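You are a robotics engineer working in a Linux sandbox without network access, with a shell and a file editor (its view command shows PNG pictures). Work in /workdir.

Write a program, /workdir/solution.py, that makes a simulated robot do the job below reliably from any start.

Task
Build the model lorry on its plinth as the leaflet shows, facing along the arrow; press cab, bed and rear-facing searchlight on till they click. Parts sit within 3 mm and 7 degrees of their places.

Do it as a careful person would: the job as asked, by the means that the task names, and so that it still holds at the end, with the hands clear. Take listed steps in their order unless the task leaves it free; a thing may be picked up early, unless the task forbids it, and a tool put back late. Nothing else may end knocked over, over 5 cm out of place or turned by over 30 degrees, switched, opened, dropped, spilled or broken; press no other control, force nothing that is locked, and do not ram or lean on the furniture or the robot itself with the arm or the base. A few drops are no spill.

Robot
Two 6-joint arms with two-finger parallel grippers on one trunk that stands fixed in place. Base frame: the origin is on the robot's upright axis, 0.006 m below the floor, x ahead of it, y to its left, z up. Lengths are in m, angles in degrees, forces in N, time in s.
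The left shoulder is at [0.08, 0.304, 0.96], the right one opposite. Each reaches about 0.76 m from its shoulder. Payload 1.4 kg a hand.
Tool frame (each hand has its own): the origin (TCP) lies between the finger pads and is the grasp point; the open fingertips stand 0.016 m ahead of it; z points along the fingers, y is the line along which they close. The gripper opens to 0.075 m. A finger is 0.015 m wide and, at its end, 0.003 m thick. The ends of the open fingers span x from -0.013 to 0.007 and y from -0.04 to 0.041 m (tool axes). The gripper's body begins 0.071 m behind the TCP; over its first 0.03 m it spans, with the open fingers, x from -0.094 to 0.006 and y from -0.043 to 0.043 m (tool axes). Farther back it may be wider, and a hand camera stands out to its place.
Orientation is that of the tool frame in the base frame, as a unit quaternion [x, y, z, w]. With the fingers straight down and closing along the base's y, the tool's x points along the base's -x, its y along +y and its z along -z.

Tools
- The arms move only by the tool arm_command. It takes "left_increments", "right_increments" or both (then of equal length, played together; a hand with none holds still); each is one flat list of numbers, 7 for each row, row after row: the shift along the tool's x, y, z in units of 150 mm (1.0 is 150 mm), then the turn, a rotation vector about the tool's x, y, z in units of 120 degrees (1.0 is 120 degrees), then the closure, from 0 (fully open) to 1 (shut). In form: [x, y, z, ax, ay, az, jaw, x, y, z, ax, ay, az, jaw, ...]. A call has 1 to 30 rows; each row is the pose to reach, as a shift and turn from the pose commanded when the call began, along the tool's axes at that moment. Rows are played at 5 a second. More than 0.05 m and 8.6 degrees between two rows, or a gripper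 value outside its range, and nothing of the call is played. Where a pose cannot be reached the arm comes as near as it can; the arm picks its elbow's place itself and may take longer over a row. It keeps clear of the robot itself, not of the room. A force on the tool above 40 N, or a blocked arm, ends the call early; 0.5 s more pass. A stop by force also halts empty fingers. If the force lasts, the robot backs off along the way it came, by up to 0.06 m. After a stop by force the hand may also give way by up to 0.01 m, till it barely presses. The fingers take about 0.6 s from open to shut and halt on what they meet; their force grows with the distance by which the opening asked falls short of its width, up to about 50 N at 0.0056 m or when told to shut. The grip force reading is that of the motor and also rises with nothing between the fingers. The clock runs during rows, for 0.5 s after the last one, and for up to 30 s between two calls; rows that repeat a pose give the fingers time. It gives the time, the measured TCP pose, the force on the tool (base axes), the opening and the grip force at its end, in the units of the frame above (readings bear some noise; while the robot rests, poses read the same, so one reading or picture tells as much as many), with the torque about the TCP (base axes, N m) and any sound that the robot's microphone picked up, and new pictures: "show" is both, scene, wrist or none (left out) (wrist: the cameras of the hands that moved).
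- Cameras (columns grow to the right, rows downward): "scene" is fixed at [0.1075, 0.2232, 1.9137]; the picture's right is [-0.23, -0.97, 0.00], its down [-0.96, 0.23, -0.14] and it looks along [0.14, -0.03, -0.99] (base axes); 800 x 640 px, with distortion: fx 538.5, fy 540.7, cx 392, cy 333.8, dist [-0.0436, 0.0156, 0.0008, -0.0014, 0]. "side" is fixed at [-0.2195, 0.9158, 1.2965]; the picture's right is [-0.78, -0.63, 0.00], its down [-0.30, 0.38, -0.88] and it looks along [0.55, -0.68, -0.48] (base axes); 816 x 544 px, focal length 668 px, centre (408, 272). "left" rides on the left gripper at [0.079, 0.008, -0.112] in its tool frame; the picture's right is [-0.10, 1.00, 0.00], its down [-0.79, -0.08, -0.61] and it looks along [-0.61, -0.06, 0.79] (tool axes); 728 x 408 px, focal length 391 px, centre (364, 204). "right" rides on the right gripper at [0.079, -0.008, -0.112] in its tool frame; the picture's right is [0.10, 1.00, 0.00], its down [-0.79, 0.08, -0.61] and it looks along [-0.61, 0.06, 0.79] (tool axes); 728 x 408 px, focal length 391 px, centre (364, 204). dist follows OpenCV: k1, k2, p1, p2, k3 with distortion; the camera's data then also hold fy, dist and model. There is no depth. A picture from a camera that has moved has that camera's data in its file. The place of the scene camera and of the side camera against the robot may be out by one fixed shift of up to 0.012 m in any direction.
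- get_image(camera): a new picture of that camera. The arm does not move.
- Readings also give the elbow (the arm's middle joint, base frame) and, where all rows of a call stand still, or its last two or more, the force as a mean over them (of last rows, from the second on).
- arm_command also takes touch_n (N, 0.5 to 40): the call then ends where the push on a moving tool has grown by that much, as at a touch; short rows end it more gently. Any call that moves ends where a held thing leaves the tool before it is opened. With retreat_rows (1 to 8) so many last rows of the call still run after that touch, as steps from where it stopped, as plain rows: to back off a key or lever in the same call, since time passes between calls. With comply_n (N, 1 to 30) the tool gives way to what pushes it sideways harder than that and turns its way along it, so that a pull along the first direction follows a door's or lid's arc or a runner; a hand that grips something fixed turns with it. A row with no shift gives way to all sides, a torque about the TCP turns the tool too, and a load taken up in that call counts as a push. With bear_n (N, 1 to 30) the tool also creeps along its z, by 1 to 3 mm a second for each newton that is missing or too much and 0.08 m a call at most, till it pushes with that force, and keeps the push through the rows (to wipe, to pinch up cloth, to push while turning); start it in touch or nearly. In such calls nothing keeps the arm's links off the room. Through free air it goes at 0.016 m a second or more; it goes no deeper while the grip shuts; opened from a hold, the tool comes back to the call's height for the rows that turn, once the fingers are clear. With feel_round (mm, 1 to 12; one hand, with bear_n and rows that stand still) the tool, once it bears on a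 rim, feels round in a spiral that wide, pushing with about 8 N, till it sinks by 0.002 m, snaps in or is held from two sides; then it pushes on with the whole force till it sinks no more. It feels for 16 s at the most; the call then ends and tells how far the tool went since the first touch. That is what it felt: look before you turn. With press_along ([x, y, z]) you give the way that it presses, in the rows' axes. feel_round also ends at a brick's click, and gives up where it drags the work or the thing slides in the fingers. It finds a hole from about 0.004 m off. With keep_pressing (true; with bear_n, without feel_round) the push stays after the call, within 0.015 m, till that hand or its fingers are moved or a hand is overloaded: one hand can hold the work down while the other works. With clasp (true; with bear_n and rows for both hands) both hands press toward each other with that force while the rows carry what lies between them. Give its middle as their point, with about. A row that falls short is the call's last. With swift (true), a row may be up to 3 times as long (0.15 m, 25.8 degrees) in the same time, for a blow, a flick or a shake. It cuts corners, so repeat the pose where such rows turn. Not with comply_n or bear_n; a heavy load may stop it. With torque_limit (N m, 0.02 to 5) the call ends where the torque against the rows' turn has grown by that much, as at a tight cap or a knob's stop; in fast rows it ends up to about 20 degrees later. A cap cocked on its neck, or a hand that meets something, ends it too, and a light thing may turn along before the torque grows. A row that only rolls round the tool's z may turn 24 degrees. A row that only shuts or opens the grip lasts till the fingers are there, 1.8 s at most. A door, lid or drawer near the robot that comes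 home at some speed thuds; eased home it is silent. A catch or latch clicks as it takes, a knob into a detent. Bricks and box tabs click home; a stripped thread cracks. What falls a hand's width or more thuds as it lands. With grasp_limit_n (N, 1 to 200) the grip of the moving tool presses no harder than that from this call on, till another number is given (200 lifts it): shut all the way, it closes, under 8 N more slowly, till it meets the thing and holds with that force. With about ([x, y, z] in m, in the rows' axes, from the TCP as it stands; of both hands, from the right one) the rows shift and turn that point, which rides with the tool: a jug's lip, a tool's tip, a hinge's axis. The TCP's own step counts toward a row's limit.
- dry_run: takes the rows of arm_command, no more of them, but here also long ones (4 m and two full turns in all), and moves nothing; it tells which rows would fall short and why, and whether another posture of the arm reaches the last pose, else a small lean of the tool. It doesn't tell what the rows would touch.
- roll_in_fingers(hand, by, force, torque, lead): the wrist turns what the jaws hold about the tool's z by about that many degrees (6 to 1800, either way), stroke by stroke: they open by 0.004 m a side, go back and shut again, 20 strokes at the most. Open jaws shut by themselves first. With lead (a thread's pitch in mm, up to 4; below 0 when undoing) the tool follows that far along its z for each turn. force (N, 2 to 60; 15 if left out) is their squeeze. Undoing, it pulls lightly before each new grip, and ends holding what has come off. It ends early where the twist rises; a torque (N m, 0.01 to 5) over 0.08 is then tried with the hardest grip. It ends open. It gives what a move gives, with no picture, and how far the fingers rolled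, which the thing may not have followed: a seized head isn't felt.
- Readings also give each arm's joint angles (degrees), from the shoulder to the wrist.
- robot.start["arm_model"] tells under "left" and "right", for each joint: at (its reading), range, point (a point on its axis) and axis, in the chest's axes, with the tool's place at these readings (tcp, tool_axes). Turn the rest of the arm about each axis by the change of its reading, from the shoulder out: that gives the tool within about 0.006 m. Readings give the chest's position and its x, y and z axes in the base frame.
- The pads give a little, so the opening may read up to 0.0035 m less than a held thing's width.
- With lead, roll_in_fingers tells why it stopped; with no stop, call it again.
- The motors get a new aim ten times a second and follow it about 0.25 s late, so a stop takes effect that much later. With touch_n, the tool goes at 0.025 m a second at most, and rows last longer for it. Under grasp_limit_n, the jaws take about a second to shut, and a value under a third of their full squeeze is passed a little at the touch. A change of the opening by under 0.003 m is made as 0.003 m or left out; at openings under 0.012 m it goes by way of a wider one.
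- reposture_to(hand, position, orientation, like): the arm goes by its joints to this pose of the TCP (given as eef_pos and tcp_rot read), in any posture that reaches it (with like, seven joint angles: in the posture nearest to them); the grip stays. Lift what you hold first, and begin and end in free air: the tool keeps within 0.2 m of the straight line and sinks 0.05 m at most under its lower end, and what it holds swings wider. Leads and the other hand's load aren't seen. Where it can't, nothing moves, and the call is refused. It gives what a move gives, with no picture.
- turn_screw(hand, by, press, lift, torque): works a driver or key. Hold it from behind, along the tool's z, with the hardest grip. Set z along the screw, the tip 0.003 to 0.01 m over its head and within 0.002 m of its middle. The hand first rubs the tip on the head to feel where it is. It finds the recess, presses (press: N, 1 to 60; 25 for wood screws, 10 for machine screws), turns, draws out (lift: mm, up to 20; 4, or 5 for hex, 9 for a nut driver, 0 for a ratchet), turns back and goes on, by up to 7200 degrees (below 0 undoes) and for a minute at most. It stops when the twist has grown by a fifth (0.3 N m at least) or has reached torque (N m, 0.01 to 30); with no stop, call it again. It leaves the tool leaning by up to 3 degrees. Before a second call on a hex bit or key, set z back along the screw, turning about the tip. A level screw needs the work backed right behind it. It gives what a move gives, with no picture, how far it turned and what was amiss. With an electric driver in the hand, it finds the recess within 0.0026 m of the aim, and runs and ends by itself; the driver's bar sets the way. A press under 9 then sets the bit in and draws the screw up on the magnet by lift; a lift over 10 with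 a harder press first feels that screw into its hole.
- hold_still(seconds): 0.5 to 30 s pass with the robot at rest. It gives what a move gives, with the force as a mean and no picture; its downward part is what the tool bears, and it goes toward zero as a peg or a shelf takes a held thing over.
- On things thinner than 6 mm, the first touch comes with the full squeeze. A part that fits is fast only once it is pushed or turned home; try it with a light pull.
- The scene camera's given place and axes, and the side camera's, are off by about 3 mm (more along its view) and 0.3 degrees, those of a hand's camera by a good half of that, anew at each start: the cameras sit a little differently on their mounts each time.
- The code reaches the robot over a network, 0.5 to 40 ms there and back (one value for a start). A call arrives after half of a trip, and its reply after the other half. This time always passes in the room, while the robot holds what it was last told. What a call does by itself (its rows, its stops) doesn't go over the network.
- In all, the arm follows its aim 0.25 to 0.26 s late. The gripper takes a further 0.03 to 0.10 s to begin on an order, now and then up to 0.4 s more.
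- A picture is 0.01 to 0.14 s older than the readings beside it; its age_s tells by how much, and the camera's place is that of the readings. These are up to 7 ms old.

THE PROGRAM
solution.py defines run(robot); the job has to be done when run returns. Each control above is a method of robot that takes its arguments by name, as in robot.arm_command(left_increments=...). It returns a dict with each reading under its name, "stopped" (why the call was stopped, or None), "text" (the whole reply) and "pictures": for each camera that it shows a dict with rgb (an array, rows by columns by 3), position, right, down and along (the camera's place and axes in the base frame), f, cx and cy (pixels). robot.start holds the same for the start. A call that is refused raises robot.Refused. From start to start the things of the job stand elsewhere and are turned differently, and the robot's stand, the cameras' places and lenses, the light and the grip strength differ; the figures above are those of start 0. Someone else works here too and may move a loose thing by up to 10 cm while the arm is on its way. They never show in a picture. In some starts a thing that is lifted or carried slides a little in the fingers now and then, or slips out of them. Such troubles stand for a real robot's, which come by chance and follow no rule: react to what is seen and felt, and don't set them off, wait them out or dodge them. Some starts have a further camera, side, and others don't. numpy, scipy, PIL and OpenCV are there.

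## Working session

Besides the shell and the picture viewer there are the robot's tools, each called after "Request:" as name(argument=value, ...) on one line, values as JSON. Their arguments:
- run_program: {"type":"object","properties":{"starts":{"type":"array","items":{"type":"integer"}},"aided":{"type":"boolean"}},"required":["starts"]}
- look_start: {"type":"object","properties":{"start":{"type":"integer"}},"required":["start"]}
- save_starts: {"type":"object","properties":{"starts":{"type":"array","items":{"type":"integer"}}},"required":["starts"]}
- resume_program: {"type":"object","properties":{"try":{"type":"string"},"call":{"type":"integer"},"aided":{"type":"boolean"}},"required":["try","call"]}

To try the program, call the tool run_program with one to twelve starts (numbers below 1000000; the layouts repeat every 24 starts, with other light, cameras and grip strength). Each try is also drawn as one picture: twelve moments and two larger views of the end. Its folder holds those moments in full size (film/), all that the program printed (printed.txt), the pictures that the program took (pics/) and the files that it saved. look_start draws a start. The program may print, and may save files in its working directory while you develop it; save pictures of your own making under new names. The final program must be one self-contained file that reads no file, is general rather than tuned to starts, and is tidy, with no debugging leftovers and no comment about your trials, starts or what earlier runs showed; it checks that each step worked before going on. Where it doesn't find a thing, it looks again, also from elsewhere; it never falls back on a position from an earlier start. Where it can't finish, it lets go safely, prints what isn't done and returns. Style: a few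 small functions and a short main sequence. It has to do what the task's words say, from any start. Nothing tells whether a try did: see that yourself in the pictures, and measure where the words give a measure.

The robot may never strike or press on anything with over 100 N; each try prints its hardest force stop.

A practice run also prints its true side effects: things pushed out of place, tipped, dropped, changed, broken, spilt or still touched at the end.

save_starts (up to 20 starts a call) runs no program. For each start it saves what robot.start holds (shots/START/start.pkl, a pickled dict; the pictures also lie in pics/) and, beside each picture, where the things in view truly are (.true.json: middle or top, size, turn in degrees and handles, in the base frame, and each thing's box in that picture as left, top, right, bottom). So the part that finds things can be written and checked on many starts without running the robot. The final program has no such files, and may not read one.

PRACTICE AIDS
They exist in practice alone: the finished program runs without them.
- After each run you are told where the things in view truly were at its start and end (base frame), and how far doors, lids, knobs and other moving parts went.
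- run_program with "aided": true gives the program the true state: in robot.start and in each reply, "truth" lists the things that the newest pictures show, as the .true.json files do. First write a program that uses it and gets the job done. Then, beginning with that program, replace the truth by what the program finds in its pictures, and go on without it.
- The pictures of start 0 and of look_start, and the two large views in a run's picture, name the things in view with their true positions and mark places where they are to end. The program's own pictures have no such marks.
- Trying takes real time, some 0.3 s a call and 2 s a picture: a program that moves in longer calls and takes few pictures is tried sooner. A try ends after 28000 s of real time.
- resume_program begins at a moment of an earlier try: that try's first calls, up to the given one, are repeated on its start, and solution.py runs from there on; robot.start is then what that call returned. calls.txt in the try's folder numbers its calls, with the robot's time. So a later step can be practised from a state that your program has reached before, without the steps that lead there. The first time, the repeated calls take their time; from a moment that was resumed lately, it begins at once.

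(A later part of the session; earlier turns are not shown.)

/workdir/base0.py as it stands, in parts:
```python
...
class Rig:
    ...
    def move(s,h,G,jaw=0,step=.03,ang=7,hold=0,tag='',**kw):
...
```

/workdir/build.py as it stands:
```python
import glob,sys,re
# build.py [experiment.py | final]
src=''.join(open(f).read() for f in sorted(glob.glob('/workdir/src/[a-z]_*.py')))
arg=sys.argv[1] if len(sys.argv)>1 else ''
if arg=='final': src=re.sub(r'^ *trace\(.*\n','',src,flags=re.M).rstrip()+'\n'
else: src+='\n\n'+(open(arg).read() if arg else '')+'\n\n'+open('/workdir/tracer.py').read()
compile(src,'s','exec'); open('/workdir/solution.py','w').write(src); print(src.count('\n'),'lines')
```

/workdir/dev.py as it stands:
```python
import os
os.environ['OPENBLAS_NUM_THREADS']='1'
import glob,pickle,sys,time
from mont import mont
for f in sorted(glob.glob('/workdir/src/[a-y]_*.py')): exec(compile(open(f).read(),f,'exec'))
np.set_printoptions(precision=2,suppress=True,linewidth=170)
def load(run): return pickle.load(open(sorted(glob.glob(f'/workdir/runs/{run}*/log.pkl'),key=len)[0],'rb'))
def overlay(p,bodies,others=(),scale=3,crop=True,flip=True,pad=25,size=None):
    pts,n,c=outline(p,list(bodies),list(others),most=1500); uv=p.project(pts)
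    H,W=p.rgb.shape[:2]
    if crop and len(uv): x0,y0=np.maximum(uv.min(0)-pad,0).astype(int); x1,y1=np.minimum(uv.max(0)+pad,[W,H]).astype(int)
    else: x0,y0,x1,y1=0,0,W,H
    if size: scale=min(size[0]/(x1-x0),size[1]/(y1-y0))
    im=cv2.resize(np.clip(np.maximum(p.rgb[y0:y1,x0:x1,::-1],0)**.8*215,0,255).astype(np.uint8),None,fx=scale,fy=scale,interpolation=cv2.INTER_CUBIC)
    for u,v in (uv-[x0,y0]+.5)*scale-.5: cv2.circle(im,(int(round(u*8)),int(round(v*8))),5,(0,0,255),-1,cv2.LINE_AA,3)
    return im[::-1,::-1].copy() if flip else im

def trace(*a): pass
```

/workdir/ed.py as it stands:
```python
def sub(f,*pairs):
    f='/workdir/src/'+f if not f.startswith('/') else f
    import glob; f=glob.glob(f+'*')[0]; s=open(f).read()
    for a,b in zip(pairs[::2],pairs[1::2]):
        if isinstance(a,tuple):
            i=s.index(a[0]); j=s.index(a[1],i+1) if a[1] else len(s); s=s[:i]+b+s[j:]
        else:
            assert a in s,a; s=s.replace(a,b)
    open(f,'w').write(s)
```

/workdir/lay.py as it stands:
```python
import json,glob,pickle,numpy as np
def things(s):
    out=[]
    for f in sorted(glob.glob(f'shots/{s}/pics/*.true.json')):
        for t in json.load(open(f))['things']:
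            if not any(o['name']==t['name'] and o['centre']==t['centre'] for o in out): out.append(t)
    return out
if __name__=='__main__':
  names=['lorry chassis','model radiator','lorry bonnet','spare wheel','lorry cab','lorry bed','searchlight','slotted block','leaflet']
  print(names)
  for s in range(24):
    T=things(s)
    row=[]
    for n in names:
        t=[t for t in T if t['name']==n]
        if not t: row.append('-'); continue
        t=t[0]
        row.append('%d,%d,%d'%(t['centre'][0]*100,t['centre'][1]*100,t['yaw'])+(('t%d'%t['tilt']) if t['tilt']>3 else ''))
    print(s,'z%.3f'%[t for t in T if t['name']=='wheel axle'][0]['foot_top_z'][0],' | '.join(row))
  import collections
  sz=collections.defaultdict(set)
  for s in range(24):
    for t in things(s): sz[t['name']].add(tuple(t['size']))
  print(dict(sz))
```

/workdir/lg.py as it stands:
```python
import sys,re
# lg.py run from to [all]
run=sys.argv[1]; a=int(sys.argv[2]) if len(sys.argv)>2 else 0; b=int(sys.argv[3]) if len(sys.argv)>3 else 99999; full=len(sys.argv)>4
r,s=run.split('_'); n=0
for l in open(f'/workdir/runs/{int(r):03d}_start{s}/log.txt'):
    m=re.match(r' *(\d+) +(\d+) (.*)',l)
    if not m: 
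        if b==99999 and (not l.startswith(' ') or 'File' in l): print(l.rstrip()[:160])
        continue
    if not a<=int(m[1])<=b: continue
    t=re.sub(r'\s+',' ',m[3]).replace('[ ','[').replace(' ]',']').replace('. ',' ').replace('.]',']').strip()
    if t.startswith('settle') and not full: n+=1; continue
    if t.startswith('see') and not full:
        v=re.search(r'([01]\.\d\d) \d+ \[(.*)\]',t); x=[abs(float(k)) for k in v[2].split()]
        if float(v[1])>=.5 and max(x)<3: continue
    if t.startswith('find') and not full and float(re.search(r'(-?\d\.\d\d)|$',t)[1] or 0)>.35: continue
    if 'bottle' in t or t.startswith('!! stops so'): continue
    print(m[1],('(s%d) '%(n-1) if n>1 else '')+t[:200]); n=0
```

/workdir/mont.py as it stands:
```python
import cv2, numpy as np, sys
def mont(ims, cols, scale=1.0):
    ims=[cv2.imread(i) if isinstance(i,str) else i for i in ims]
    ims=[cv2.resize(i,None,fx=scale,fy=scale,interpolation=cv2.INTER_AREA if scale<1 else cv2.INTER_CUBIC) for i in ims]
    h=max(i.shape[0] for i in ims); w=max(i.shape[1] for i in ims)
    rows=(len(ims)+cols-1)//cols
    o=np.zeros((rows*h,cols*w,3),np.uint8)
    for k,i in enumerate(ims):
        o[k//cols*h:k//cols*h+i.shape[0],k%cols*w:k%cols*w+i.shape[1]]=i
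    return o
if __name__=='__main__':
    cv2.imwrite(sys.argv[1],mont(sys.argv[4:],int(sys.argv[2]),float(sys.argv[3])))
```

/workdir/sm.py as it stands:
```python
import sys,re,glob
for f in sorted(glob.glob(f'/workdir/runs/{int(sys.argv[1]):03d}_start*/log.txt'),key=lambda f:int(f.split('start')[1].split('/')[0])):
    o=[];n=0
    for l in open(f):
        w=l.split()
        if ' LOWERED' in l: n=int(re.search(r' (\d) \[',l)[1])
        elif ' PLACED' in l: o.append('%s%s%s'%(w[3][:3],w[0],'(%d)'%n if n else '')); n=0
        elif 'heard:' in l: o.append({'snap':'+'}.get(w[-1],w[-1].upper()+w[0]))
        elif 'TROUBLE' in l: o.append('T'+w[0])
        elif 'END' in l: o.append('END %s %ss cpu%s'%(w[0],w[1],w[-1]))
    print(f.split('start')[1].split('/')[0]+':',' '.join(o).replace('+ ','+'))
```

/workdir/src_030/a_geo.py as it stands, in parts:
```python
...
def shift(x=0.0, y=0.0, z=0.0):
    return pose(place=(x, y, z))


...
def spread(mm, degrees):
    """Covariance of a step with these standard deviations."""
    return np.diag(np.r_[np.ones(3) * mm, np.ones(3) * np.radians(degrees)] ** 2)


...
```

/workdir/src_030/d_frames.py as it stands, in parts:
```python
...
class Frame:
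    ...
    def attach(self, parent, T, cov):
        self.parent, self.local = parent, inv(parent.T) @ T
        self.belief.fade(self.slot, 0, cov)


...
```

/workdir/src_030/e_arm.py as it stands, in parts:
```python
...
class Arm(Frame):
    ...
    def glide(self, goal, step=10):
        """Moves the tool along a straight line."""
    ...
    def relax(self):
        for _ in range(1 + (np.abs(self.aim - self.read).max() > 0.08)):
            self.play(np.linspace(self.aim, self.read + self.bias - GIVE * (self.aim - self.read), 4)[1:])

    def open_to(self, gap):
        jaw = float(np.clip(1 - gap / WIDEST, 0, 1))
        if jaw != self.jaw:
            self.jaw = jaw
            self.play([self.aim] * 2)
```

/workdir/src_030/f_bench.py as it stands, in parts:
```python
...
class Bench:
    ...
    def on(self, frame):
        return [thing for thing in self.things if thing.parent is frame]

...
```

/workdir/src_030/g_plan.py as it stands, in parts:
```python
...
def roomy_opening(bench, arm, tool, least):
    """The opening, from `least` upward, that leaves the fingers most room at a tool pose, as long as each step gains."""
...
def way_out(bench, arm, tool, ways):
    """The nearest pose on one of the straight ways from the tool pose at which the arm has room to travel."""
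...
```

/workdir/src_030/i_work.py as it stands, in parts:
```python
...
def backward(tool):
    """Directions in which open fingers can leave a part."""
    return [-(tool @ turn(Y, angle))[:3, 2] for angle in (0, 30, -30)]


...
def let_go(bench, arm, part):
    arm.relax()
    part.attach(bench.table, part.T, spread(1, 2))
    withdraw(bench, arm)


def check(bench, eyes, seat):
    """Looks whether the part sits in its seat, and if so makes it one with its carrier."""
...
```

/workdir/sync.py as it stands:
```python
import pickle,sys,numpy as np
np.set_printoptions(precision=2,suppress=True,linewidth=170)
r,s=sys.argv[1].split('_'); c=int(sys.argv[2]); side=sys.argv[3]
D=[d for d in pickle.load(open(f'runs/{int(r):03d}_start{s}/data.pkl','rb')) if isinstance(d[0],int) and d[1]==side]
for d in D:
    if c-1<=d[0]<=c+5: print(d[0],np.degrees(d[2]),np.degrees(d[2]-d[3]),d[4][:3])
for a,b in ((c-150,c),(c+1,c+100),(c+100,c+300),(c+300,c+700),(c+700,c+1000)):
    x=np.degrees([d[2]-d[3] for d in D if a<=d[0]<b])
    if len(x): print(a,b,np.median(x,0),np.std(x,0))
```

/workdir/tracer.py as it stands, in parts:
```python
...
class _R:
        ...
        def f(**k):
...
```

```bash
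cd /workdir && python3 sync.py 30_27 659 left | head -7; python3 sync.py 30_27 666 left | head -3; python3 - <<'E'
import glob,cv2
from mont import mont
F=[f for c in (653,654,655,656,657,658,661,662,668) for f in sorted(glob.glob('runs/030_start27/ov/%04d_*.jpg'%c))]
print(F); cv2.imwrite('/tmp/v.png',mont(F[-9:],3))
E
```

```text
659 [-34.04  73.29  19.81  54.52  12.02  13.51] [-0.   -0.3  -1.07  0.47 -0.09  0.14] [-4.1  3.8  0.9]
660 [-34.55  71.61  25.81  51.31  10.49  12.31] [ 0.12  0.11 -2.57 -0.76  0.6   0.35] [-6.5  5.2 -0.9]
663 [-34.46  72.26  21.88  53.21  10.57  12.37] [ 0.09  0.89 -3.39  1.93 -0.06  0.13] [-1.9  1.   0.2]
664 [-34.39  72.29  18.5   54.3   10.58  12.42] [ 0.08  0.25 -2.82  0.97 -0.09  0.14] [-2.4  1.7 -0.1]
509 659 [ 0.    0.27 -0.07  0.18 -0.08  0.08] [0.19 0.54 1.46 0.62 0.3  0.31]
660 759 [-0.19  0.22 -0.16 -0.01 -0.09  0.09] [0.26 0.67 1.21 0.6  0.54 0.44]
759 959 [-0.17 -0.1   0.31  0.17 -0.08  0.  ] [0.17 0.51 0.4  0.56 0.47 0.33]
665 [-34.45  72.27  18.61  54.25  10.5   12.4 ] [ 0.02  0.22 -2.7   0.92 -0.16  0.12] [ 1.  -0.7  1.8]
666 [-34.44  72.29  20.59  54.1   10.56  12.38] [ 0.03  0.24 -0.72  0.77 -0.1   0.1 ] [0.8 0.9 0.4]
667 [-33.91  63.09  35.6   49.4   11.05  12.7 ] [ 0.02  1.14 -0.14  0.4   0.02  0.17] [ 6.4 -4.1  0.2]
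['runs/030_start27/ov/0653_324.jpg', 'runs/030_start27/ov/0653_325.jpg', 'runs/030_start27/ov/0654_326.jpg', 'runs/030_start27/ov/0654_327.jpg', 'runs/030_start27/ov/0657_328.jpg', 'runs/030_start27/ov/0657_329.jpg', 'runs/030_start27/ov/0658_330.jpg', 'runs/030_start27/ov/0658_331.jpg', 'runs/030_start27/ov/0661_332.jpg', 'runs/030_start27/ov/0661_333.jpg', 'runs/030_start27/ov/0662_334.jpg', 'runs/030_start27/ov/0662_335.jpg', 'runs/030_start27/ov/0668_336.jpg', 'runs/030_start27/ov/0668_337.jpg']
```

View /tmp/v.png

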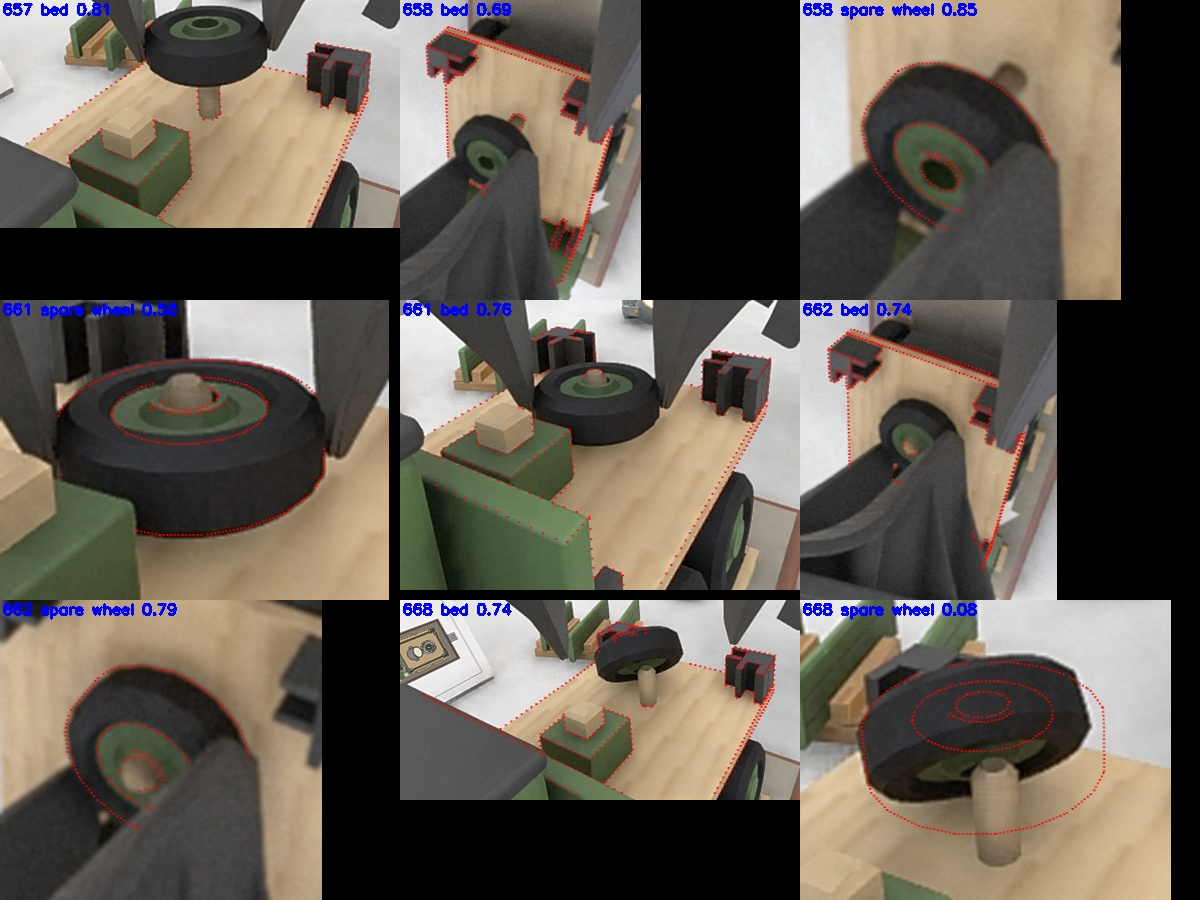

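```bash
cd /workdir && cat > an14.py <<'E'
from dev import *
rows=[]
for d in sorted(glob.glob('runs/030_start*')+glob.glob('runs/019_start*')):
    D=pickle.load(open(d+'/data.pkl','rb'))
    for side in ('left','right'):
        M=[x for x in D if isinstance(x[0],int) and x[1]==side]
        R=np.degrees([x[2] for x in M]); A=np.degrees([x[3] for x in M]); keep=np.r_[True,np.abs(np.diff(A,axis=0)).max(1)>.01]
        R,A=R[keep],A[keep]
        o=[]
        for lo,hi in ((14,22),(22,27),(27,33),(33,42),(42,60),(60,180)):
            k=(A[:,2]>=lo)&(A[:,2]<hi); o.append('%5.1f/%3.1f(%3d)'%(np.median((R-A)[k,2]),np.std((R-A)[k,2]),k.sum()) if k.sum() else ' '*14)
        if (A[:,2]<33).sum()>3: print(d[5:].ljust(14),side[0],*o)
E
python3 an14.py
```

```text
019_start26    r  -0.1/0.0(  1)   0.9/0.0(  1)  -1.2/1.0(  2)   0.6/0.5( 17)   0.5/0.6(122)   0.3/0.7(181)
019_start37    r                 -0.4/1.3(  5)  -0.2/0.8(  3)  -0.3/0.7(  5)   0.0/0.3(  7)  -0.0/0.7(242)
019_start40    r                  0.9/1.2( 17)   0.1/1.4( 23)   0.2/0.5( 11)   0.0/0.8( 49)   0.1/0.7(197)
030_start1010  r  -1.1/0.0(  1)                  0.7/1.4( 16)   0.4/1.0( 77)   0.3/0.8(118)   0.2/0.5(207)
030_start1018  l   0.7/2.3(  6)   0.7/1.7( 41)                  0.2/0.8( 25)   0.1/0.9(123)   0.1/0.5(255)
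030_start1018  r                  1.1/0.9(  2)   1.1/0.0(  2)   0.8/0.6( 33)   0.6/1.1( 63)   0.4/0.5(295)
030_start133   r  -0.6/1.4( 20)  -0.1/0.9( 33)   0.1/0.8( 47)   0.2/0.8( 19)   0.4/0.7(  8)   0.1/0.6(237)
030_start27    l  -1.3/1.9( 15)  -2.0/1.9(  5)  -2.6/0.0(  1)   0.6/0.6(  3)   0.3/0.4( 61)   0.2/0.5(192)
030_start27    r                  0.2/1.1(  2)  -0.7/0.4(  2)  -0.6/0.7( 97)  -0.5/1.0( 81)  -0.1/0.5(213)
030_start50    r                                -0.7/2.1(  4)  -0.0/0.7( 22)   0.1/0.7(102)   0.2/0.8(191)
030_start7     r                 -4.0/0.0(  1)  -0.1/0.9(  6)   0.1/0.7( 22)   0.2/0.7(149)   0.1/0.4(259)
```

```bash
cd /workdir && cat > /tmp/x.py <<'E'
from ed import sub
sub('i_','shift(-58), 8.1','shift(-59.3), 8.1',
('def withdraw(bench, arm):','def check('),'''def let_go(bench, arm):
    """Opens the fingers as far as they were before the grip and takes the hand clear."""
    arm.relax()
    for part in bench.on(arm):
        part.attach(bench.table, part.T, spread(1, 2))
    arm.open_to(min(arm.gap + 4, arm.opening))
    arm.open_to(arm.opening and roomy_opening(bench, arm, arm.T, arm.opening))
    arm.glide(way_out(bench, arm, arm.T, backward(arm.T) + [Z]), 5)


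''','withdraw(bench','let_go(bench','let_go(bench, arm, part)','let_go(bench, arm)','let_go(bench, move.arm, thing)','let_go(bench, move.arm)','let_go(bench, move.arm, seat.part)','let_go(bench, move.arm)')
E
python3 - < /tmp/x.py; grep -n "let_go\|withdraw" src/*.py | cut -c1-120; cat exp_drop.py; python3 lg.py 30_1018 975 1007 | cut -c1-140;  python3 lg.py 30_7 415 432 | cut -c1-140
```

```text
src/i_work.py:109:        let_go(bench, move.offer.arm)
src/i_work.py:278:    let_go(bench, arm)
src/i_work.py:281:def let_go(bench, arm):
src/i_work.py:314:            return let_go(bench, arm)
src/i_work.py:328:            let_go(bench, arm)
src/i_work.py:336:    let_go(bench, move.arm)
src/i_work.py:346:    let_go(bench, move.arm)
src/i_work.py:449:                    let_go(bench, arm)
import random as _random
class DROP: names=None; armed=None; rnd=None
_insert=insert
def insert(bench,arm,seat,end):
    if DROP.names is None:
        DROP.rnd=_random.Random(int(bench.overhead.local[0,3]*10)); T=bench.things
        DROP.names=DROP.rnd.sample([t for t in T[3:-4] if t is not bench.block],3)+DROP.rnd.sample(T[-4:],2)
        _w('WILL DROP',[t.name for t in DROP.names])
    if seat.part in DROP.names: DROP.names.remove(seat.part); DROP.armed=arm
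    return _insert(bench,arm,seat,end)
_play=Arm.play
def _p(self,aims):
    if DROP.armed is not self: return _play(self,aims)
    DROP.armed=None
    n=len(aims); k=int(n*DROP.rnd.uniform(.15,.8))
    if n<12: return _play(self,aims)
    k=max(k,5); _play(self,aims[:k-3]); rows=[self.aim,*aims[k-3:k+2]]
    tools = link_poses(self.base, np.array(rows))[-1]
    steps = [np.r_[T[:3, 3] / 150, np.degrees(rotvec(T)) / 120, self.jaw if i<2 else max(0,1-(self.gap+12)/75)] for i,T in enumerate(inv(tools[0]) @ tools[1:])]
    reply=self.robot.arm_command(**{self.side+'_increments':np.ravel(steps).tolist()}); self.aim=self.reading(reply) if reply['stopped'] else rows[-1]; self.note(reply)
    _w('DROPPED at row',k,'of',n)
    self.jaw=0.5; self.open_to(75); self.open_to(0)
    raise Trouble('the held thing left the tool')
Arm.play=_p
980 (s4) hover [-0 2.9 10.7 -14.4 0.1 -0]
981 sunk [0 2.9 10.1 -14.4 0.1 -0]
982 bore [-1.6 2.5 11 -16.3 0.5 -0]
983 bore [-3.4 2.1 8.9 -15.1 1 -0.1]
984 doubted
984 see l bed 0.84 107 [0.7 -4.2 -1.1 -0.5 0.8 -0.3]
985 doubted
985 LOWERED side board 0 [-0.3 3.6 10.2 -15.9 0.3 -0.1]
991 doubted
991 see l side board 0.61 115 [3.7 2.1 -4.1 5.7 1.5 1.4]
992 doubted
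992 see r side board 0.61 114 [0 -3.9 -6.2 -4.6 -0.9 2.2]
992 PLACED side board [[True, True], [True, True]] lorry [-0.2 2.7 -0.3] [-0.2 -1.3 1 -14.9 -1.4 3.6]
1005 see r side board 0.69 224 [1.8 -0.8 -1.3 -4.3 13.3 -4]
1006 PLACED side board [[True, True]] lorry [-0.5 1.2 -0.2] [-0.7 -0.7 -0.1 -1 0.8 -0.3]
416 PLAN radiator 28.1 [('l', 9, 37)]
430 (s6) gripped 15.7 9 [0.6 -0.2 0.8 -0.4 0.1 0]
430 TROUBLE the grip on the radiator failed
```

```bash
cd /workdir && python3 build.py exp_drop.py
```

```text
2280 lines
```

Request:
run_program(starts=[53,54,56,57,58,60,61,62])

```text
start 53: the program ran to its end; ended at 1610 s after 1205 calls; force stops 0; side effects: none; picture: runs/031_start53/film.png
truly, at the start (base frame, m): wheel axle middle [0.72, 0.293, 0.764], turned 92.0 degrees; wheel axle middle [0.504, 0.047, 0.764], turned -106.0 degrees; wheel axle middle [0.618, 0.209, 0.764], turned -118.0 degrees; lorry chassis middle [0.36, 0.235, 0.761], turned -94.0 degrees; model radiator middle [0.358, -0.504, 0.763], turned -179.0 degrees; lorry bonnet middle [0.246, -0.486, 0.761], turned -147.0 degrees; spare wheel middle [0.374, -0.008, 0.75], turned -132.0 degrees; side board middle [0.441, -0.426, 0.765], turned -77.0 degrees; side board middle [0.476, -0.418, 0.765], turned -77.0 degrees; tail board middle [0.512, -0.409, 0.765], turned -77.0 degrees; lorry cab middle [0.36, -0.335, 0.767], turned 134.0 degrees; lorry bed middle [0.318, -0.197, 0.768], turned -99.0 degrees; searchlight middle [0.558, -0.266, 0.761], turned 66.0 degrees; slotted block middle [0.476, -0.418, 0.752], turned -77.0 degrees
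truly, at the end (base frame, m): wheel axle middle [0.461, -0.16, 0.779], turned 79.0 degrees; wheel axle middle [0.481, -0.047, 0.779], turned -101.0 degrees; wheel axle middle [0.452, -0.208, 0.778], turned -100.0 degrees; lorry chassis middle [0.469, -0.117, 0.79], turned -100.0 degrees; model radiator middle [0.487, -0.016, 0.818], turned -102.0 degrees; lorry bonnet middle [0.482, -0.049, 0.817], turned -101.0 degrees; spare wheel middle [0.453, -0.199, 0.822], turned -150.0 degrees; side board middle [0.445, -0.425, 0.765], turned -77.0 degrees; side board middle [0.487, -0.382, 0.762], turned -72.0 degrees; tail board middle [0.515, -0.408, 0.765], turned -77.0 degrees; lorry cab middle [0.473, -0.094, 0.832], turned -100.0 degrees; lorry bed middle [0.457, -0.181, 0.824], turned -100.0 degrees; searchlight middle [0.558, -0.266, 0.761], turned 66.0 degrees
Setback: the held thing left the tool
Setback: the held thing left the tool
Setback: no way to bring the radiator to its place
Setback: the held thing left the tool
Setback: the held thing left the tool
Setback: no way to bring the side board to its place
Setback: no way to bring the side board to its place
Setback: no way to bring the side board to its place
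Setback: no way to bring the side board to its place
Setback: no way to bring the side board to its place
Setback: no way to bring the side board to its place
Setback: no way to bring the side board to its place
Setback: no way to bring the side board to its place
Setback: no way to bring the side board to its place
Not done: side board, side board, tail board, searchlight

start 54: the program ran to its end; ended at 1844 s after 807 calls; force stops 0; side effects: none; picture: runs/031_start54/film.png
truly, at the start (base frame, m): wheel axle middle [0.737, 0.177, 0.77], turned 148.0 degrees; wheel axle middle [0.838, 0.135, 0.77], turned 137.0 degrees; wheel axle middle [0.973, 0.303, 0.77], turned -20.0 degrees; lorry chassis middle [0.661, 0.336, 0.766], turned -129.0 degrees; model radiator middle [0.288, -0.316, 0.769], turned 5.0 degrees; lorry bonnet middle [0.214, -0.276, 0.767], turned 137.0 degrees; spare wheel middle [0.496, 0.06, 0.756], turned 21.0 degrees; side board middle [0.537, -0.281, 0.771], turned -131.0 degrees; side board middle [0.565, -0.304, 0.771], turned -131.0 degrees; tail board middle [0.592, -0.327, 0.771], turned -131.0 degrees; lorry cab middle [0.351, -0.216, 0.772], turned 54.0 degrees; lorry bed middle [0.253, -0.137, 0.774], turned -14.0 degrees; searchlight middle [0.437, -0.33, 0.766], turned -32.0 degrees; paint bottle middle [0.529, -0.626, 0.82], turned -130.0 degrees; slotted block middle [0.565, -0.304, 0.757], turned -131.0 degrees
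truly, at the end (base frame, m): wheel axle middle [0.775, 0.153, 0.77], turned -32.0 degrees; wheel axle middle [0.838, 0.135, 0.77], turned 137.0 degrees; wheel axle middle [0.973, 0.303, 0.77], turned -20.0 degrees; lorry chassis middle [0.661, 0.336, 0.766], turned -129.0 degrees; model radiator middle [0.288, -0.316, 0.769], turned 5.0 degrees; lorry bonnet middle [0.214, -0.276, 0.767], turned 137.0 degrees; spare wheel middle [0.496, 0.06, 0.756], turned 21.0 degrees; side board middle [0.537, -0.281, 0.771], turned -131.0 degrees; side board middle [0.565, -0.304, 0.771], turned -131.0 degrees; tail board middle [0.592, -0.327, 0.771], turned -131.0 degrees; lorry cab middle [0.351, -0.216, 0.772], turned 54.0 degrees; lorry bed middle [0.253, -0.137, 0.774], turned -14.0 degrees; searchlight middle [0.437, -0.33, 0.766], turned -32.0 degrees
Setback: the axle is not where it was
Setback: the axle is not where it was
Setback: the axle is not to be found
Setback: the axle is not to be found
Setback: the axle is not to be found
Setback: the axle is not to be found
Setback: the axle is not to be found
Setback: the axle is not to be found
Setback: the axle is not to be found
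Setback: the axle is not to be found
Not done: axle, axle, axle, chassis, bonnet, radiator, cab, bed, spare wheel, side board, side board, tail board, searchlight

start 56: the program ran to its end; ended at 2065 s after 1828 calls; force stops 1, the hardest at 40 N; side effects: none; picture: runs/031_start56/film.png
truly, at the start (base frame, m): wheel axle middle [0.557, 0.187, 0.758], turned -159.0 degrees; wheel axle middle [0.58, 0.316, 0.758], turned -102.0 degrees; wheel axle middle [0.631, 0.379, 0.758], turned 77.0 degrees; lorry chassis middle [0.366, 0.301, 0.755], turned -93.0 degrees; model radiator middle [0.549, -0.097, 0.757], turned 102.0 degrees; lorry bonnet middle [0.274, -0.109, 0.755], turned 35.0 degrees; spare wheel middle [0.311, 0.076, 0.744], turned 2.0 degrees; side board middle [0.428, -0.235, 0.759], turned -82.0 degrees; side board middle [0.464, -0.23, 0.759], turned -82.0 degrees; tail board middle [0.5, -0.225, 0.759], turned -82.0 degrees; lorry cab middle [0.209, -0.427, 0.761], turned 90.0 degrees; lorry bed middle [0.299, -0.276, 0.762], turned 10.0 degrees; searchlight middle [0.517, -0.373, 0.755], turned -150.0 degrees; slotted block middle [0.464, -0.23, 0.746], turned -82.0 degrees; leaflet middle [0.744, -0.113, 0.87], turned -91.0 degrees
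truly, at the end (base frame, m): wheel axle middle [0.474, 0.077, 0.772], turned -99.0 degrees; wheel axle middle [0.449, -0.085, 0.772], turned 78.0 degrees; wheel axle middle [0.457, -0.037, 0.772], turned 81.0 degrees; lorry chassis middle [0.463, 0.007, 0.784], turned -99.0 degrees; model radiator middle [0.478, 0.108, 0.812], turned -99.0 degrees; lorry bonnet middle [0.473, 0.075, 0.81], turned 81.0 degrees; spare wheel middle [0.45, -0.077, 0.815], turned -26.0 degrees; side board middle [0.414, -0.049, 0.822], turned -99.0 degrees; side board middle [0.493, -0.062, 0.822], turned 81.0 degrees; tail board middle [0.445, -0.111, 0.822], turned 171.0 degrees; lorry cab middle [0.467, 0.03, 0.825], turned -99.0 degrees; lorry bed middle [0.453, -0.058, 0.817], turned -99.0 degrees; searchlight middle [0.455, -0.037, 0.855], turned -98.0 degrees
Setback: the held thing left the tool
Setback: the held thing left the tool
Setback: the held thing left the tool
Setback: the held thing left the tool
Setback: the held thing left the tool
Setback: the right arm was stopped: stopped in row 1 (right hand): the force on the tool passed its limit at 40 N (the readings are from after the stop); the commanded pose is now the measured one
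Setback: the right arm would not get there
The lorry is built.

start 57: the program ran to its end; ended at 2580 s after 2520 calls; force stops 0; side effects: none; picture: runs/031_start57/film.png
truly, at the start (base frame, m): wheel axle middle [0.583, 0.246, 0.759], turned -160.0 degrees; wheel axle middle [0.391, 0.049, 0.759], turned -171.0 degrees; wheel axle middle [0.674, 0.378, 0.759], turned 7.0 degrees; lorry chassis middle [0.411, 0.404, 0.756], turned -92.0 degrees; model radiator middle [0.398, -0.055, 0.758], turned -119.0 degrees; lorry bonnet middle [0.301, -0.044, 0.756], turned -39.0 degrees; spare wheel middle [0.643, 0.09, 0.745], turned 30.0 degrees; side board middle [0.547, -0.321, 0.76], turned -71.0 degrees; side board middle [0.581, -0.309, 0.76], turned -71.0 degrees; tail board middle [0.615, -0.298, 0.76], turned -71.0 degrees; lorry cab middle [0.359, -0.372, 0.762], turned -82.0 degrees; lorry bed middle [0.346, -0.176, 0.763], turned 86.0 degrees; searchlight middle [0.494, -0.203, 0.757], turned -15.0 degrees; slotted block middle [0.581, -0.309, 0.747], turned -71.0 degrees
truly, at the end (base frame, m): wheel axle middle [0.504, -0.103, 0.773], turned -101.0 degrees; wheel axle middle [0.536, 0.058, 0.773], turned -101.0 degrees; wheel axle middle [0.513, -0.056, 0.773], turned 79.0 degrees; lorry chassis middle [0.522, -0.012, 0.785], turned -101.0 degrees; model radiator middle [0.541, 0.088, 0.813], turned -101.0 degrees; lorry bonnet middle [0.535, 0.056, 0.811], turned 79.0 degrees; spare wheel middle [0.506, -0.095, 0.817], turned 99.0 degrees; side board middle [0.471, -0.067, 0.824], turned 79.0 degrees; side board middle [0.549, -0.082, 0.824], turned -101.0 degrees; tail board middle [0.5, -0.129, 0.824], turned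 -11.0 degrees; lorry cab middle [0.526, 0.011, 0.827], turned -100.0 degrees; lorry bed middle [0.509, -0.076, 0.819], turned -101.0 degrees; searchlight middle [0.513, -0.056, 0.856], turned -100.0 degrees
Setback: the held thing left the tool
Setback: the held thing left the tool
Setback: the held thing left the tool
Setback: the held thing left the tool
Setback: the held thing left the tool
Setback: no way to bring the tail board to its place
Setback: the grip on the tail board failed
Setback: the searchlight does not go in
The lorry is built.

start 58: the program ran to its end; ended at 3645 s after 2703 calls; force stops 0; side effects: lorry light on the floor; picture: runs/031_start58/film.png
truly, at the start (base frame, m): wheel axle middle [0.589, 0.269, 0.769], turned 25.0 degrees; wheel axle middle [0.451, 0.036, 0.769], turned -84.0 degrees; wheel axle middle [0.485, 0.469, 0.769], turned 3.0 degrees; lorry chassis middle [0.354, 0.268, 0.766], turned -82.0 degrees; model radiator middle [0.567, -0.331, 0.768], turned -77.0 degrees; lorry bonnet middle [0.497, -0.045, 0.766], turned 86.0 degrees; spare wheel middle [0.361, -0.014, 0.755], turned -53.0 degrees; side board middle [0.682, -0.261, 0.77], turned -69.0 degrees; side board middle [0.715, -0.248, 0.77], turned -69.0 degrees; tail board middle [0.749, -0.236, 0.77], turned -69.0 degrees; lorry cab middle [0.571, -0.225, 0.772], turned 18.0 degrees; lorry bed middle [0.436, -0.224, 0.773], turned 132.0 degrees; searchlight middle [0.598, -0.412, 0.766], turned -147.0 degrees
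truly, at the end (base frame, m): wheel axle middle [0.593, -0.05, 0.783], turned 99.0 degrees; wheel axle middle [0.567, 0.112, 0.783], turned -81.0 degrees; wheel axle middle [0.585, -0.002, 0.783], turned -81.0 degrees; lorry chassis middle [0.578, 0.041, 0.795], turned -81.0 degrees; model radiator middle [0.562, 0.142, 0.823], turned -81.0 degrees; lorry bonnet middle [0.567, 0.109, 0.821], turned 99.0 degrees; spare wheel middle [0.591, -0.042, 0.826], turned 19.0 degrees; side board middle [0.548, -0.027, 0.833], turned -81.0 degrees; side board middle [0.627, -0.015, 0.833], turned -81.0 degrees; tail board middle [0.596, -0.077, 0.833], turned 9.0 degrees; lorry cab middle [0.574, 0.064, 0.836], turned -81.0 degrees; lorry bed middle [0.588, -0.024, 0.828], turned -81.0 degrees; searchlight middle [0.387, -0.477, 0.029], turned 114.0 degrees
Setback: the held thing left the tool
Setback: the held thing left the tool
Setback: the held thing left the tool
Setback: no better place for the slotted block
Setback: no better place for the slotted block
Setback: no better place for the slotted block
Setback: no better place for the slotted block
Setback: no way to bring the side board to its place
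Setback: no way to bring the side board to its place
Setback: no way to bring the side board to its place
Setback: no way to bring the side board to its place
Setback: no way to bring the side board to its place
Setback: the held thing left the tool
Setback: the held thing left the tool
Setback: the searchlight is not where it was
Setback: the searchlight is not where it was
Setback: the searchlight is not to be found
Setback: the searchlight is not where it was
Setback: the searchlight is not where it was
Setback: the searchlight is not where it was
Setback: the searchlight is not to be found
Setback: the searchlight is not to be found
Setback: no clear way for the left arm
Not done: searchlight

start 60: the program ran to its end; ended at 2265 s after 2068 calls; force stops 1, the hardest at 41 N; side effects: none; picture: runs/031_start60/film.png
truly, at the start (base frame, m): wheel axle middle [0.533, 0.159, 0.767], turned -167.0 degrees; wheel axle middle [0.545, 0.288, 0.767], turned -37.0 degrees; wheel axle middle [0.422, 0.323, 0.767], turned 85.0 degrees; lorry chassis middle [0.35, 0.028, 0.764], turned -99.0 degrees; model radiator middle [0.292, -0.575, 0.766], turned 84.0 degrees; lorry bonnet middle [0.733, -0.363, 0.764], turned 96.0 degrees; spare wheel middle [0.61, 0.019, 0.753], turned -104.0 degrees; side board middle [0.584, -0.335, 0.768], turned -108.0 degrees; side board middle [0.619, -0.346, 0.768], turned -108.0 degrees; tail board middle [0.653, -0.356, 0.768], turned -108.0 degrees; lorry cab middle [0.488, -0.522, 0.77], turned -40.0 degrees; lorry bed middle [0.304, -0.354, 0.771], turned 100.0 degrees; searchlight middle [0.51, -0.387, 0.764], turned -90.0 degrees
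truly, at the end (base frame, m): wheel axle middle [0.499, -0.001, 0.781], turned -95.0 degrees; wheel axle middle [0.483, -0.164, 0.781], turned -95.0 degrees; wheel axle middle [0.488, -0.116, 0.781], turned 85.0 degrees; lorry chassis middle [0.491, -0.073, 0.793], turned -96.0 degrees; model radiator middle [0.502, 0.029, 0.821], turned -96.0 degrees; lorry bonnet middle [0.498, -0.004, 0.819], turned 84.0 degrees; spare wheel middle [0.483, -0.157, 0.824], turned -52.0 degrees; side board middle [0.526, -0.14, 0.831], turned -95.0 degrees; side board middle [0.446, -0.132, 0.831], turned 85.0 degrees; tail board middle [0.479, -0.191, 0.831], turned -6.0 degrees; lorry cab middle [0.494, -0.05, 0.834], turned -96.0 degrees; lorry bed middle [0.485, -0.138, 0.826], turned -95.0 degrees; searchlight middle [0.34, -0.407, 0.776], turned -61.0 degrees; slotted block middle [0.39, -0.456, 0.755], turned -63.0 degrees
Setback: the held thing left the tool
Setback: the held thing left the tool
Setback: the held thing left the tool
Setback: the held thing left the tool
Setback: the held thing left the tool
Setback: no way to bring the searchlight to its place
Setback: the right arm was stopped: stopped in row 15 (right hand): the force on the tool passed its limit at 41 N (the readings are from after the stop); the commanded pose is now the measured one
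Setback: no place to put the searchlight down
Setback: no place to put the searchlight down
Setback: no place to put the searchlight down
Setback: no place to put the searchlight down
Setback: no place to put the searchlight down
Setback: no place to put the searchlight down
Setback: no place to put the searchlight down
Setback: no place to put the searchlight down
Setback: no place to put the searchlight down
Setback: no place to put the searchlight down
Setback: no place to put the searchlight down
Setback: no place to put the searchlight down
Setback: no place to put the searchlight down
Setback: no place to put the searchlight down
Setback: no place to put the searchlight down
Setback: no place to put the searchlight down
Setback: no place to put the searchlight down
Not done: putting the slotted block back
Setback: no place to put the searchlight down
Setback: no place to put the searchlight down
Setback: no place to put the searchlight down
Not done: searchlight

start 61: the program ran to its end; ended at 2240 s after 2050 calls; force stops 0; side effects: none; picture: runs/031_start61/film.png
truly, at the start (base frame, m): wheel axle middle [0.508, 0.054, 0.754], turned 22.0 degrees; wheel axle middle [0.447, 0.311, 0.754], turned -170.0 degrees; wheel axle middle [0.329, 0.268, 0.754], turned 148.0 degrees; lorry chassis middle [0.212, 0.233, 0.751], turned -83.0 degrees; model radiator middle [0.5, -0.143, 0.753], turned -32.0 degrees; lorry bonnet middle [0.247, -0.034, 0.751], turned -141.0 degrees; spare wheel middle [0.251, 0.068, 0.74], turned 50.0 degrees; side board middle [0.37, -0.366, 0.755], turned -87.0 degrees; side board middle [0.406, -0.364, 0.755], turned -87.0 degrees; tail board middle [0.442, -0.363, 0.755], turned -87.0 degrees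; lorry cab middle [0.602, -0.401, 0.757], turned 83.0 degrees; lorry bed middle [0.283, -0.222, 0.758], turned 19.0 degrees; searchlight middle [0.354, -0.495, 0.751], turned -155.0 degrees; slotted block middle [0.406, -0.364, 0.742], turned -87.0 degrees; leaflet middle [0.679, 0.013, 0.866], turned -87.0 degrees
truly, at the end (base frame, m): wheel axle middle [0.392, 0.039, 0.769], turned 93.0 degrees; wheel axle middle [0.398, -0.077, 0.769], turned -87.0 degrees; wheel axle middle [0.401, -0.125, 0.769], turned 93.0 degrees; lorry chassis middle [0.395, -0.033, 0.78], turned -87.0 degrees; model radiator middle [0.389, 0.069, 0.809], turned -87.0 degrees; lorry bonnet middle [0.391, 0.036, 0.807], turned -87.0 degrees; spare wheel middle [0.4, -0.116, 0.812], turned -95.0 degrees; side board middle [0.359, -0.098, 0.819], turned -86.0 degrees; side board middle [0.438, -0.094, 0.819], turned 94.0 degrees; tail board middle [0.403, -0.152, 0.819], turned 4.0 degrees; lorry cab middle [0.394, -0.01, 0.822], turned -87.0 degrees; lorry bed middle [0.399, -0.098, 0.814], turned -86.0 degrees; searchlight middle [0.398, -0.078, 0.851], turned -86.0 degrees
Setback: the held thing left the tool
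Setback: the held thing left the tool
Setback: the left arm was stopped: stopped in row 15 (left hand): the held thing left the tool; the commanded pose is now the measured one
Setback: the fingers do not get round the cab
Setback: the held thing left the tool
Setback: the right arm was stopped: stopped in row 5 (right hand): the held thing left the tool; the commanded pose is now the measured one
Setback: the held thing left the tool
Setback: the held thing left the tool
The lorry is built.

start 62: the program ran to its end; ended at 2869 s after 2944 calls; force stops 1, the hardest at 40 N; side effects: none; picture: runs/031_start62/film.png
truly, at the start (base frame, m): wheel axle middle [0.476, 0.592, 0.756], turned -67.0 degrees; wheel axle middle [0.418, 0.419, 0.756], turned -177.0 degrees; wheel axle middle [0.257, 0.635, 0.756], turned -27.0 degrees; lorry chassis middle [0.292, 0.357, 0.753], turned -92.0 degrees; model radiator middle [0.441, -0.351, 0.755], turned 157.0 degrees; lorry bonnet middle [0.612, -0.221, 0.753], turned -2.0 degrees; spare wheel middle [0.512, -0.023, 0.742], turned -51.0 degrees; side board middle [0.498, -0.121, 0.757], turned -101.0 degrees; side board middle [0.534, -0.128, 0.757], turned -101.0 degrees; tail board middle [0.569, -0.135, 0.757], turned -101.0 degrees; lorry cab middle [0.323, -0.192, 0.759], turned 83.0 degrees; lorry bed middle [0.322, 0.121, 0.76], turned 175.0 degrees; searchlight middle [0.314, -0.085, 0.753], turned 74.0 degrees; leaflet middle [0.676, 0.265, 0.868], turned -98.0 degrees; slotted block middle [0.534, -0.128, 0.744], turned -101.0 degrees
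truly, at the end (base frame, m): wheel axle middle [0.468, 0.1, 0.77], turned -82.0 degrees; wheel axle middle [0.444, 0.262, 0.77], turned 99.0 degrees; wheel axle middle [0.461, 0.147, 0.77], turned -82.0 degrees; lorry chassis middle [0.454, 0.191, 0.782], turned -82.0 degrees; model radiator middle [0.439, 0.292, 0.81], turned -82.0 degrees; lorry bonnet middle [0.444, 0.26, 0.808], turned 99.0 degrees; spare wheel middle [0.466, 0.108, 0.813], turned -62.0 degrees; side board middle [0.503, 0.135, 0.82], turned -82.0 degrees; side board middle [0.424, 0.124, 0.82], turned -82.0 degrees; tail board middle [0.449, 0.039, 0.751], turned -172.0 degrees; lorry cab middle [0.451, 0.214, 0.823], turned -81.0 degrees; lorry bed middle [0.464, 0.126, 0.815], turned -82.0 degrees; searchlight middle [0.314, -0.085, 0.753], turned 74.0 degrees
Setback: the held thing left the tool
Setback: the held thing left the tool
Setback: the left arm was stopped: stopped in row 8 (left hand): the held thing left the tool; the commanded pose is now the measured one
Setback: the held thing left the tool
Setback: the held thing left the tool
Setback: the held thing left the tool
Setback: the right arm was stopped: stopped in row 4 (right hand): the force on the tool passed its limit at 40 N (the readings are from after the stop); the commanded pose is now the measured one
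Setback: the fingers do not get round the tail board
Setback: the fingers do not get round the tail board
Setback: no way to bring the tail board to its place
Setback: the fingers do not get round the tail board
Setback: the fingers do not get round the tail board
Setback: the tail board is not where it was
Setback: the tail board does not go in
Setback: no place to put the tail board down
Setback: no place to put the tail board down
Setback: no place to put the tail board down
Setback: no place to put the tail board down
Not done: tail board, searchlight
```

```bash
cd /workdir && python3 sm.py 31; python3 lg.py 31_54 0 130 | cut -c1-140 | head -70; cat stand.py
```

```text
53: axl93 axl142 T167 axl217 cha270 bon325 THUD346 T348 T358 rad406 +cab471 THUD496 T498 +bed561 spa610 T641 T652 T659 T668 T675 T683 T693 T700 T710 T720 END 722 1459s cpu200
54: T57 T72 T118 T163 T210 T259 T308 T358 T411 T465 END 478 1696s cpu605
56: axl94 THUD125 T127 axl174 axl227 cha280 bon339 T370 rad430 +cab494 T521 +bed587 spa640 THUD673 T675 sid758 sid814 THUD844 T846 T870 T887 tai967 +sea1038 END 1064 1831s cpu137
57: axl145 THUD172 T174 axl247 T275 axl322 cha407 bon463 rad532 +cab594 T622 +bed720 spa778 T813 sid922 sid936 sid990 THUD1017 T1019 T1032 T1061 tai1148 T1307 +sea1439 END 1466 2525s cpu161
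58: axl105 axl159 T186 axl234 T261 cha373 T407 bon422 bon458 rad574(1) +cab684 +bed795 spa869 T882 T891 T900 T909 T961 T976 T990 T1004 T1014 sid1078 sid1147 THUD1173 T1175 tai1255 THUD1282 T1283 T1301 T1312 T1365 T1380 T1395 T1407 T1460 T1506 T1521 END 1574 3378s cpu773
60: axl88 axl136 axl183 cha237 bon290 rad360 T388 +cab504 T530 +bed588 T618 spa669 THUD732 T734 sid890(1) sid904 sid952 tai998 T1025 T1037 T1070 T1075 T1080 T1085 T1090 T1095 T1100 T1105 T1110 T1115 T1120 T1125 T1130 T1135 T1140 T1145 T1150 T1155 T1160 T1165 T1170 END 1192 2170s cpu210
61: T98 axl141 T168 axl220 axl265 ONE290 T290 cha343 bon402 rad472(1) T502 +cab650 T684 T709 +bed785 spa834 sid891 T924 sid997 T1025 tai1102 +sea1174(1) END 1198 2011s cpu143
62: T80 axl126 axl169 T196 axl251 cha299 bon389 rad472 +cab534 T555 T585 +bed700 spa756 sid821 T857 sid916 T953 T988 T1029 T1069 T1086 T1128 T1176 T1198 T1637 T1640 T1646 T1651 T1656 END 1675 2578s cpu166
4 find s axle 0.13 0.13 0.13 [156.2 232.6 761.3] [0 0 1]
4 find s searchlight 0.33 0.18 0.15 [472 -351.6 752.4] [-1 -0 0.1]
6 see l plinth 0.88 1065 [-6.8 3.8 20 0.4 -3.2 -1.6]
9 see l plinth 0.85 974 [-4.4 -4.9 -7 -0.5 1.5 -0.2]
15 calibrated left [-0.2 0.2 -0 1.5 -1.4 -2.3] [6.3 0.2 -0.7 -0.4 -0.4 -0.2] 749.81 [577.4 -12.9 762.5]
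21 see r plinth 0.92 1193 [-2.2 6.5 4.4 1 -0.5 0.2]
27 calibrated right [-0.1 0.4 0.4 0.1 -0.8 -1.4] [3.2 0.3 3.9 -0.3 -0.4 -0.1] 748.25 [577 -12 760.9]
36 find s axle 0.11 [204.1 30.8 769.7] [-0 -0 1]
45 find s axle 0.11 0.11 [200.6 26.3 768.7] [0 -0 1]
48 PLAN axle 14.8 [('l', 12, 40)]
57 (s4) see l axle 0.03 292 [0.3 -0.3 0.9 -0 0 0]
57 TROUBLE the axle is not where it was
65 gone axle -0.16
65 find s axle 0.11 0.11 [200.8 26.7 769.8] [-0 -0 1]
69 find l axle [0 0 0] [0 0 1]
69 find l axle 0.03 0.03 0.03 [785.3 124.5 769.8] [-0 -0 1]
72 find l axle [0 0 0] [0 0 1]
72 find l axle 0.07 0.04 0.04 [812.6 176.7 770.1] [-0 0 1]
72 TROUBLE the axle is not where it was
78 find s axle 0.14 0.14 0.11 [198.9 -20.2 797.4] [0 1 -0]
81 find l axle 0.14 0.14 0.14 [760.4 168.7 780.3] [0.3 -0.3 0.9]
83 find l axle 0.13 0.13 0.12 [758.3 163.7 779.4] [-0.9 0.2 -0.2]
85 find l axle 0.11 0.11 0.11 [589.8 -90.7 806.9] [-0.7 -0.6 -0.3]
87 find l axle 0.08 0.08 0.08 [622.6 395.1 769.5] [0 0 1]
89 find l axle 0.05 0.04 0.03 [404.5 298.8 769.4] [-0 0 1]
91 find l axle 0.00 -0.00 [476.8 74.4 769.9] [-0 0 1]
96 find r axle 0.02 0.02 0.02 [589.5 -287.4 797.3] [0 1 0]
98 find r axle 0.05 0.04 0.04 [444.7 -65.5 769.5] [-0 0 1]
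103 find l axle 0.18 0.17 0.14 [211.7 96.3 796.6] [0 1 0]
108 find r axle 0.06 0.06 0.05 [743.4 -268.9 769.4] [-0 -0 1]
110 find r axle 0.11 0.09 0.08 [139.8 -74.7 769.7] [-0 0 1]
112 find r axle 0.04 0.03 0.03 [552.2 -341.8 797.1] [0 1 -0]
114 find r axle 0.06 0.06 0.05 [347.6 -271.9 769.5] [-0 -0 1]
116 find r axle 0.04 0.03 0.03 [712.5 -552.7 797.4] [0 1 0]
118 find r axle 0.05 0.04 0.03 [560.8 -487.6 769] [0 0 1]
118 TROUBLE the axle is not to be found
125 find s axle 0.14 0.11 0.11 [198.9 -20.2 797.4] [0 1 -0]
129 find l axle 0.13 0.13 0.13 [759.5 170.1 781] [0.8 0.3 -0.5]
from lay import things
import numpy as np,glob,re
def P(s): return {x['name']:(np.array(x['centre'])*1000,x['yaw']) for x in things(s) if x['name'] not in('wheel axle','side board')}
S=sorted(int(d.split('/')[1]) for d in glob.glob('shots/*')); V=[]
for L in range(24):
    a=P(L); o={}
    for s in S:
        if s%24==L:
            b=P(s); k=[n for n in a if n in b]; d=np.mean([b[n][0]-a[n][0] for n in k],0)[:2]
            key=next((q for q in o if np.abs(d-q).max()<3),tuple(d.round().astype(int).tolist())); o.setdefault(key,[]).append(s)
    print(L,*['%d,%d:%dx(%d)'%(*k,len(v),v[0]) for k,v in o.items()]); V+=[v[0] for v in o.values()]
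print(len(V),*V); open('variants.txt','w').write(' '.join(map(str,V)))
```

View /workdir/runs/031_start54/film.png

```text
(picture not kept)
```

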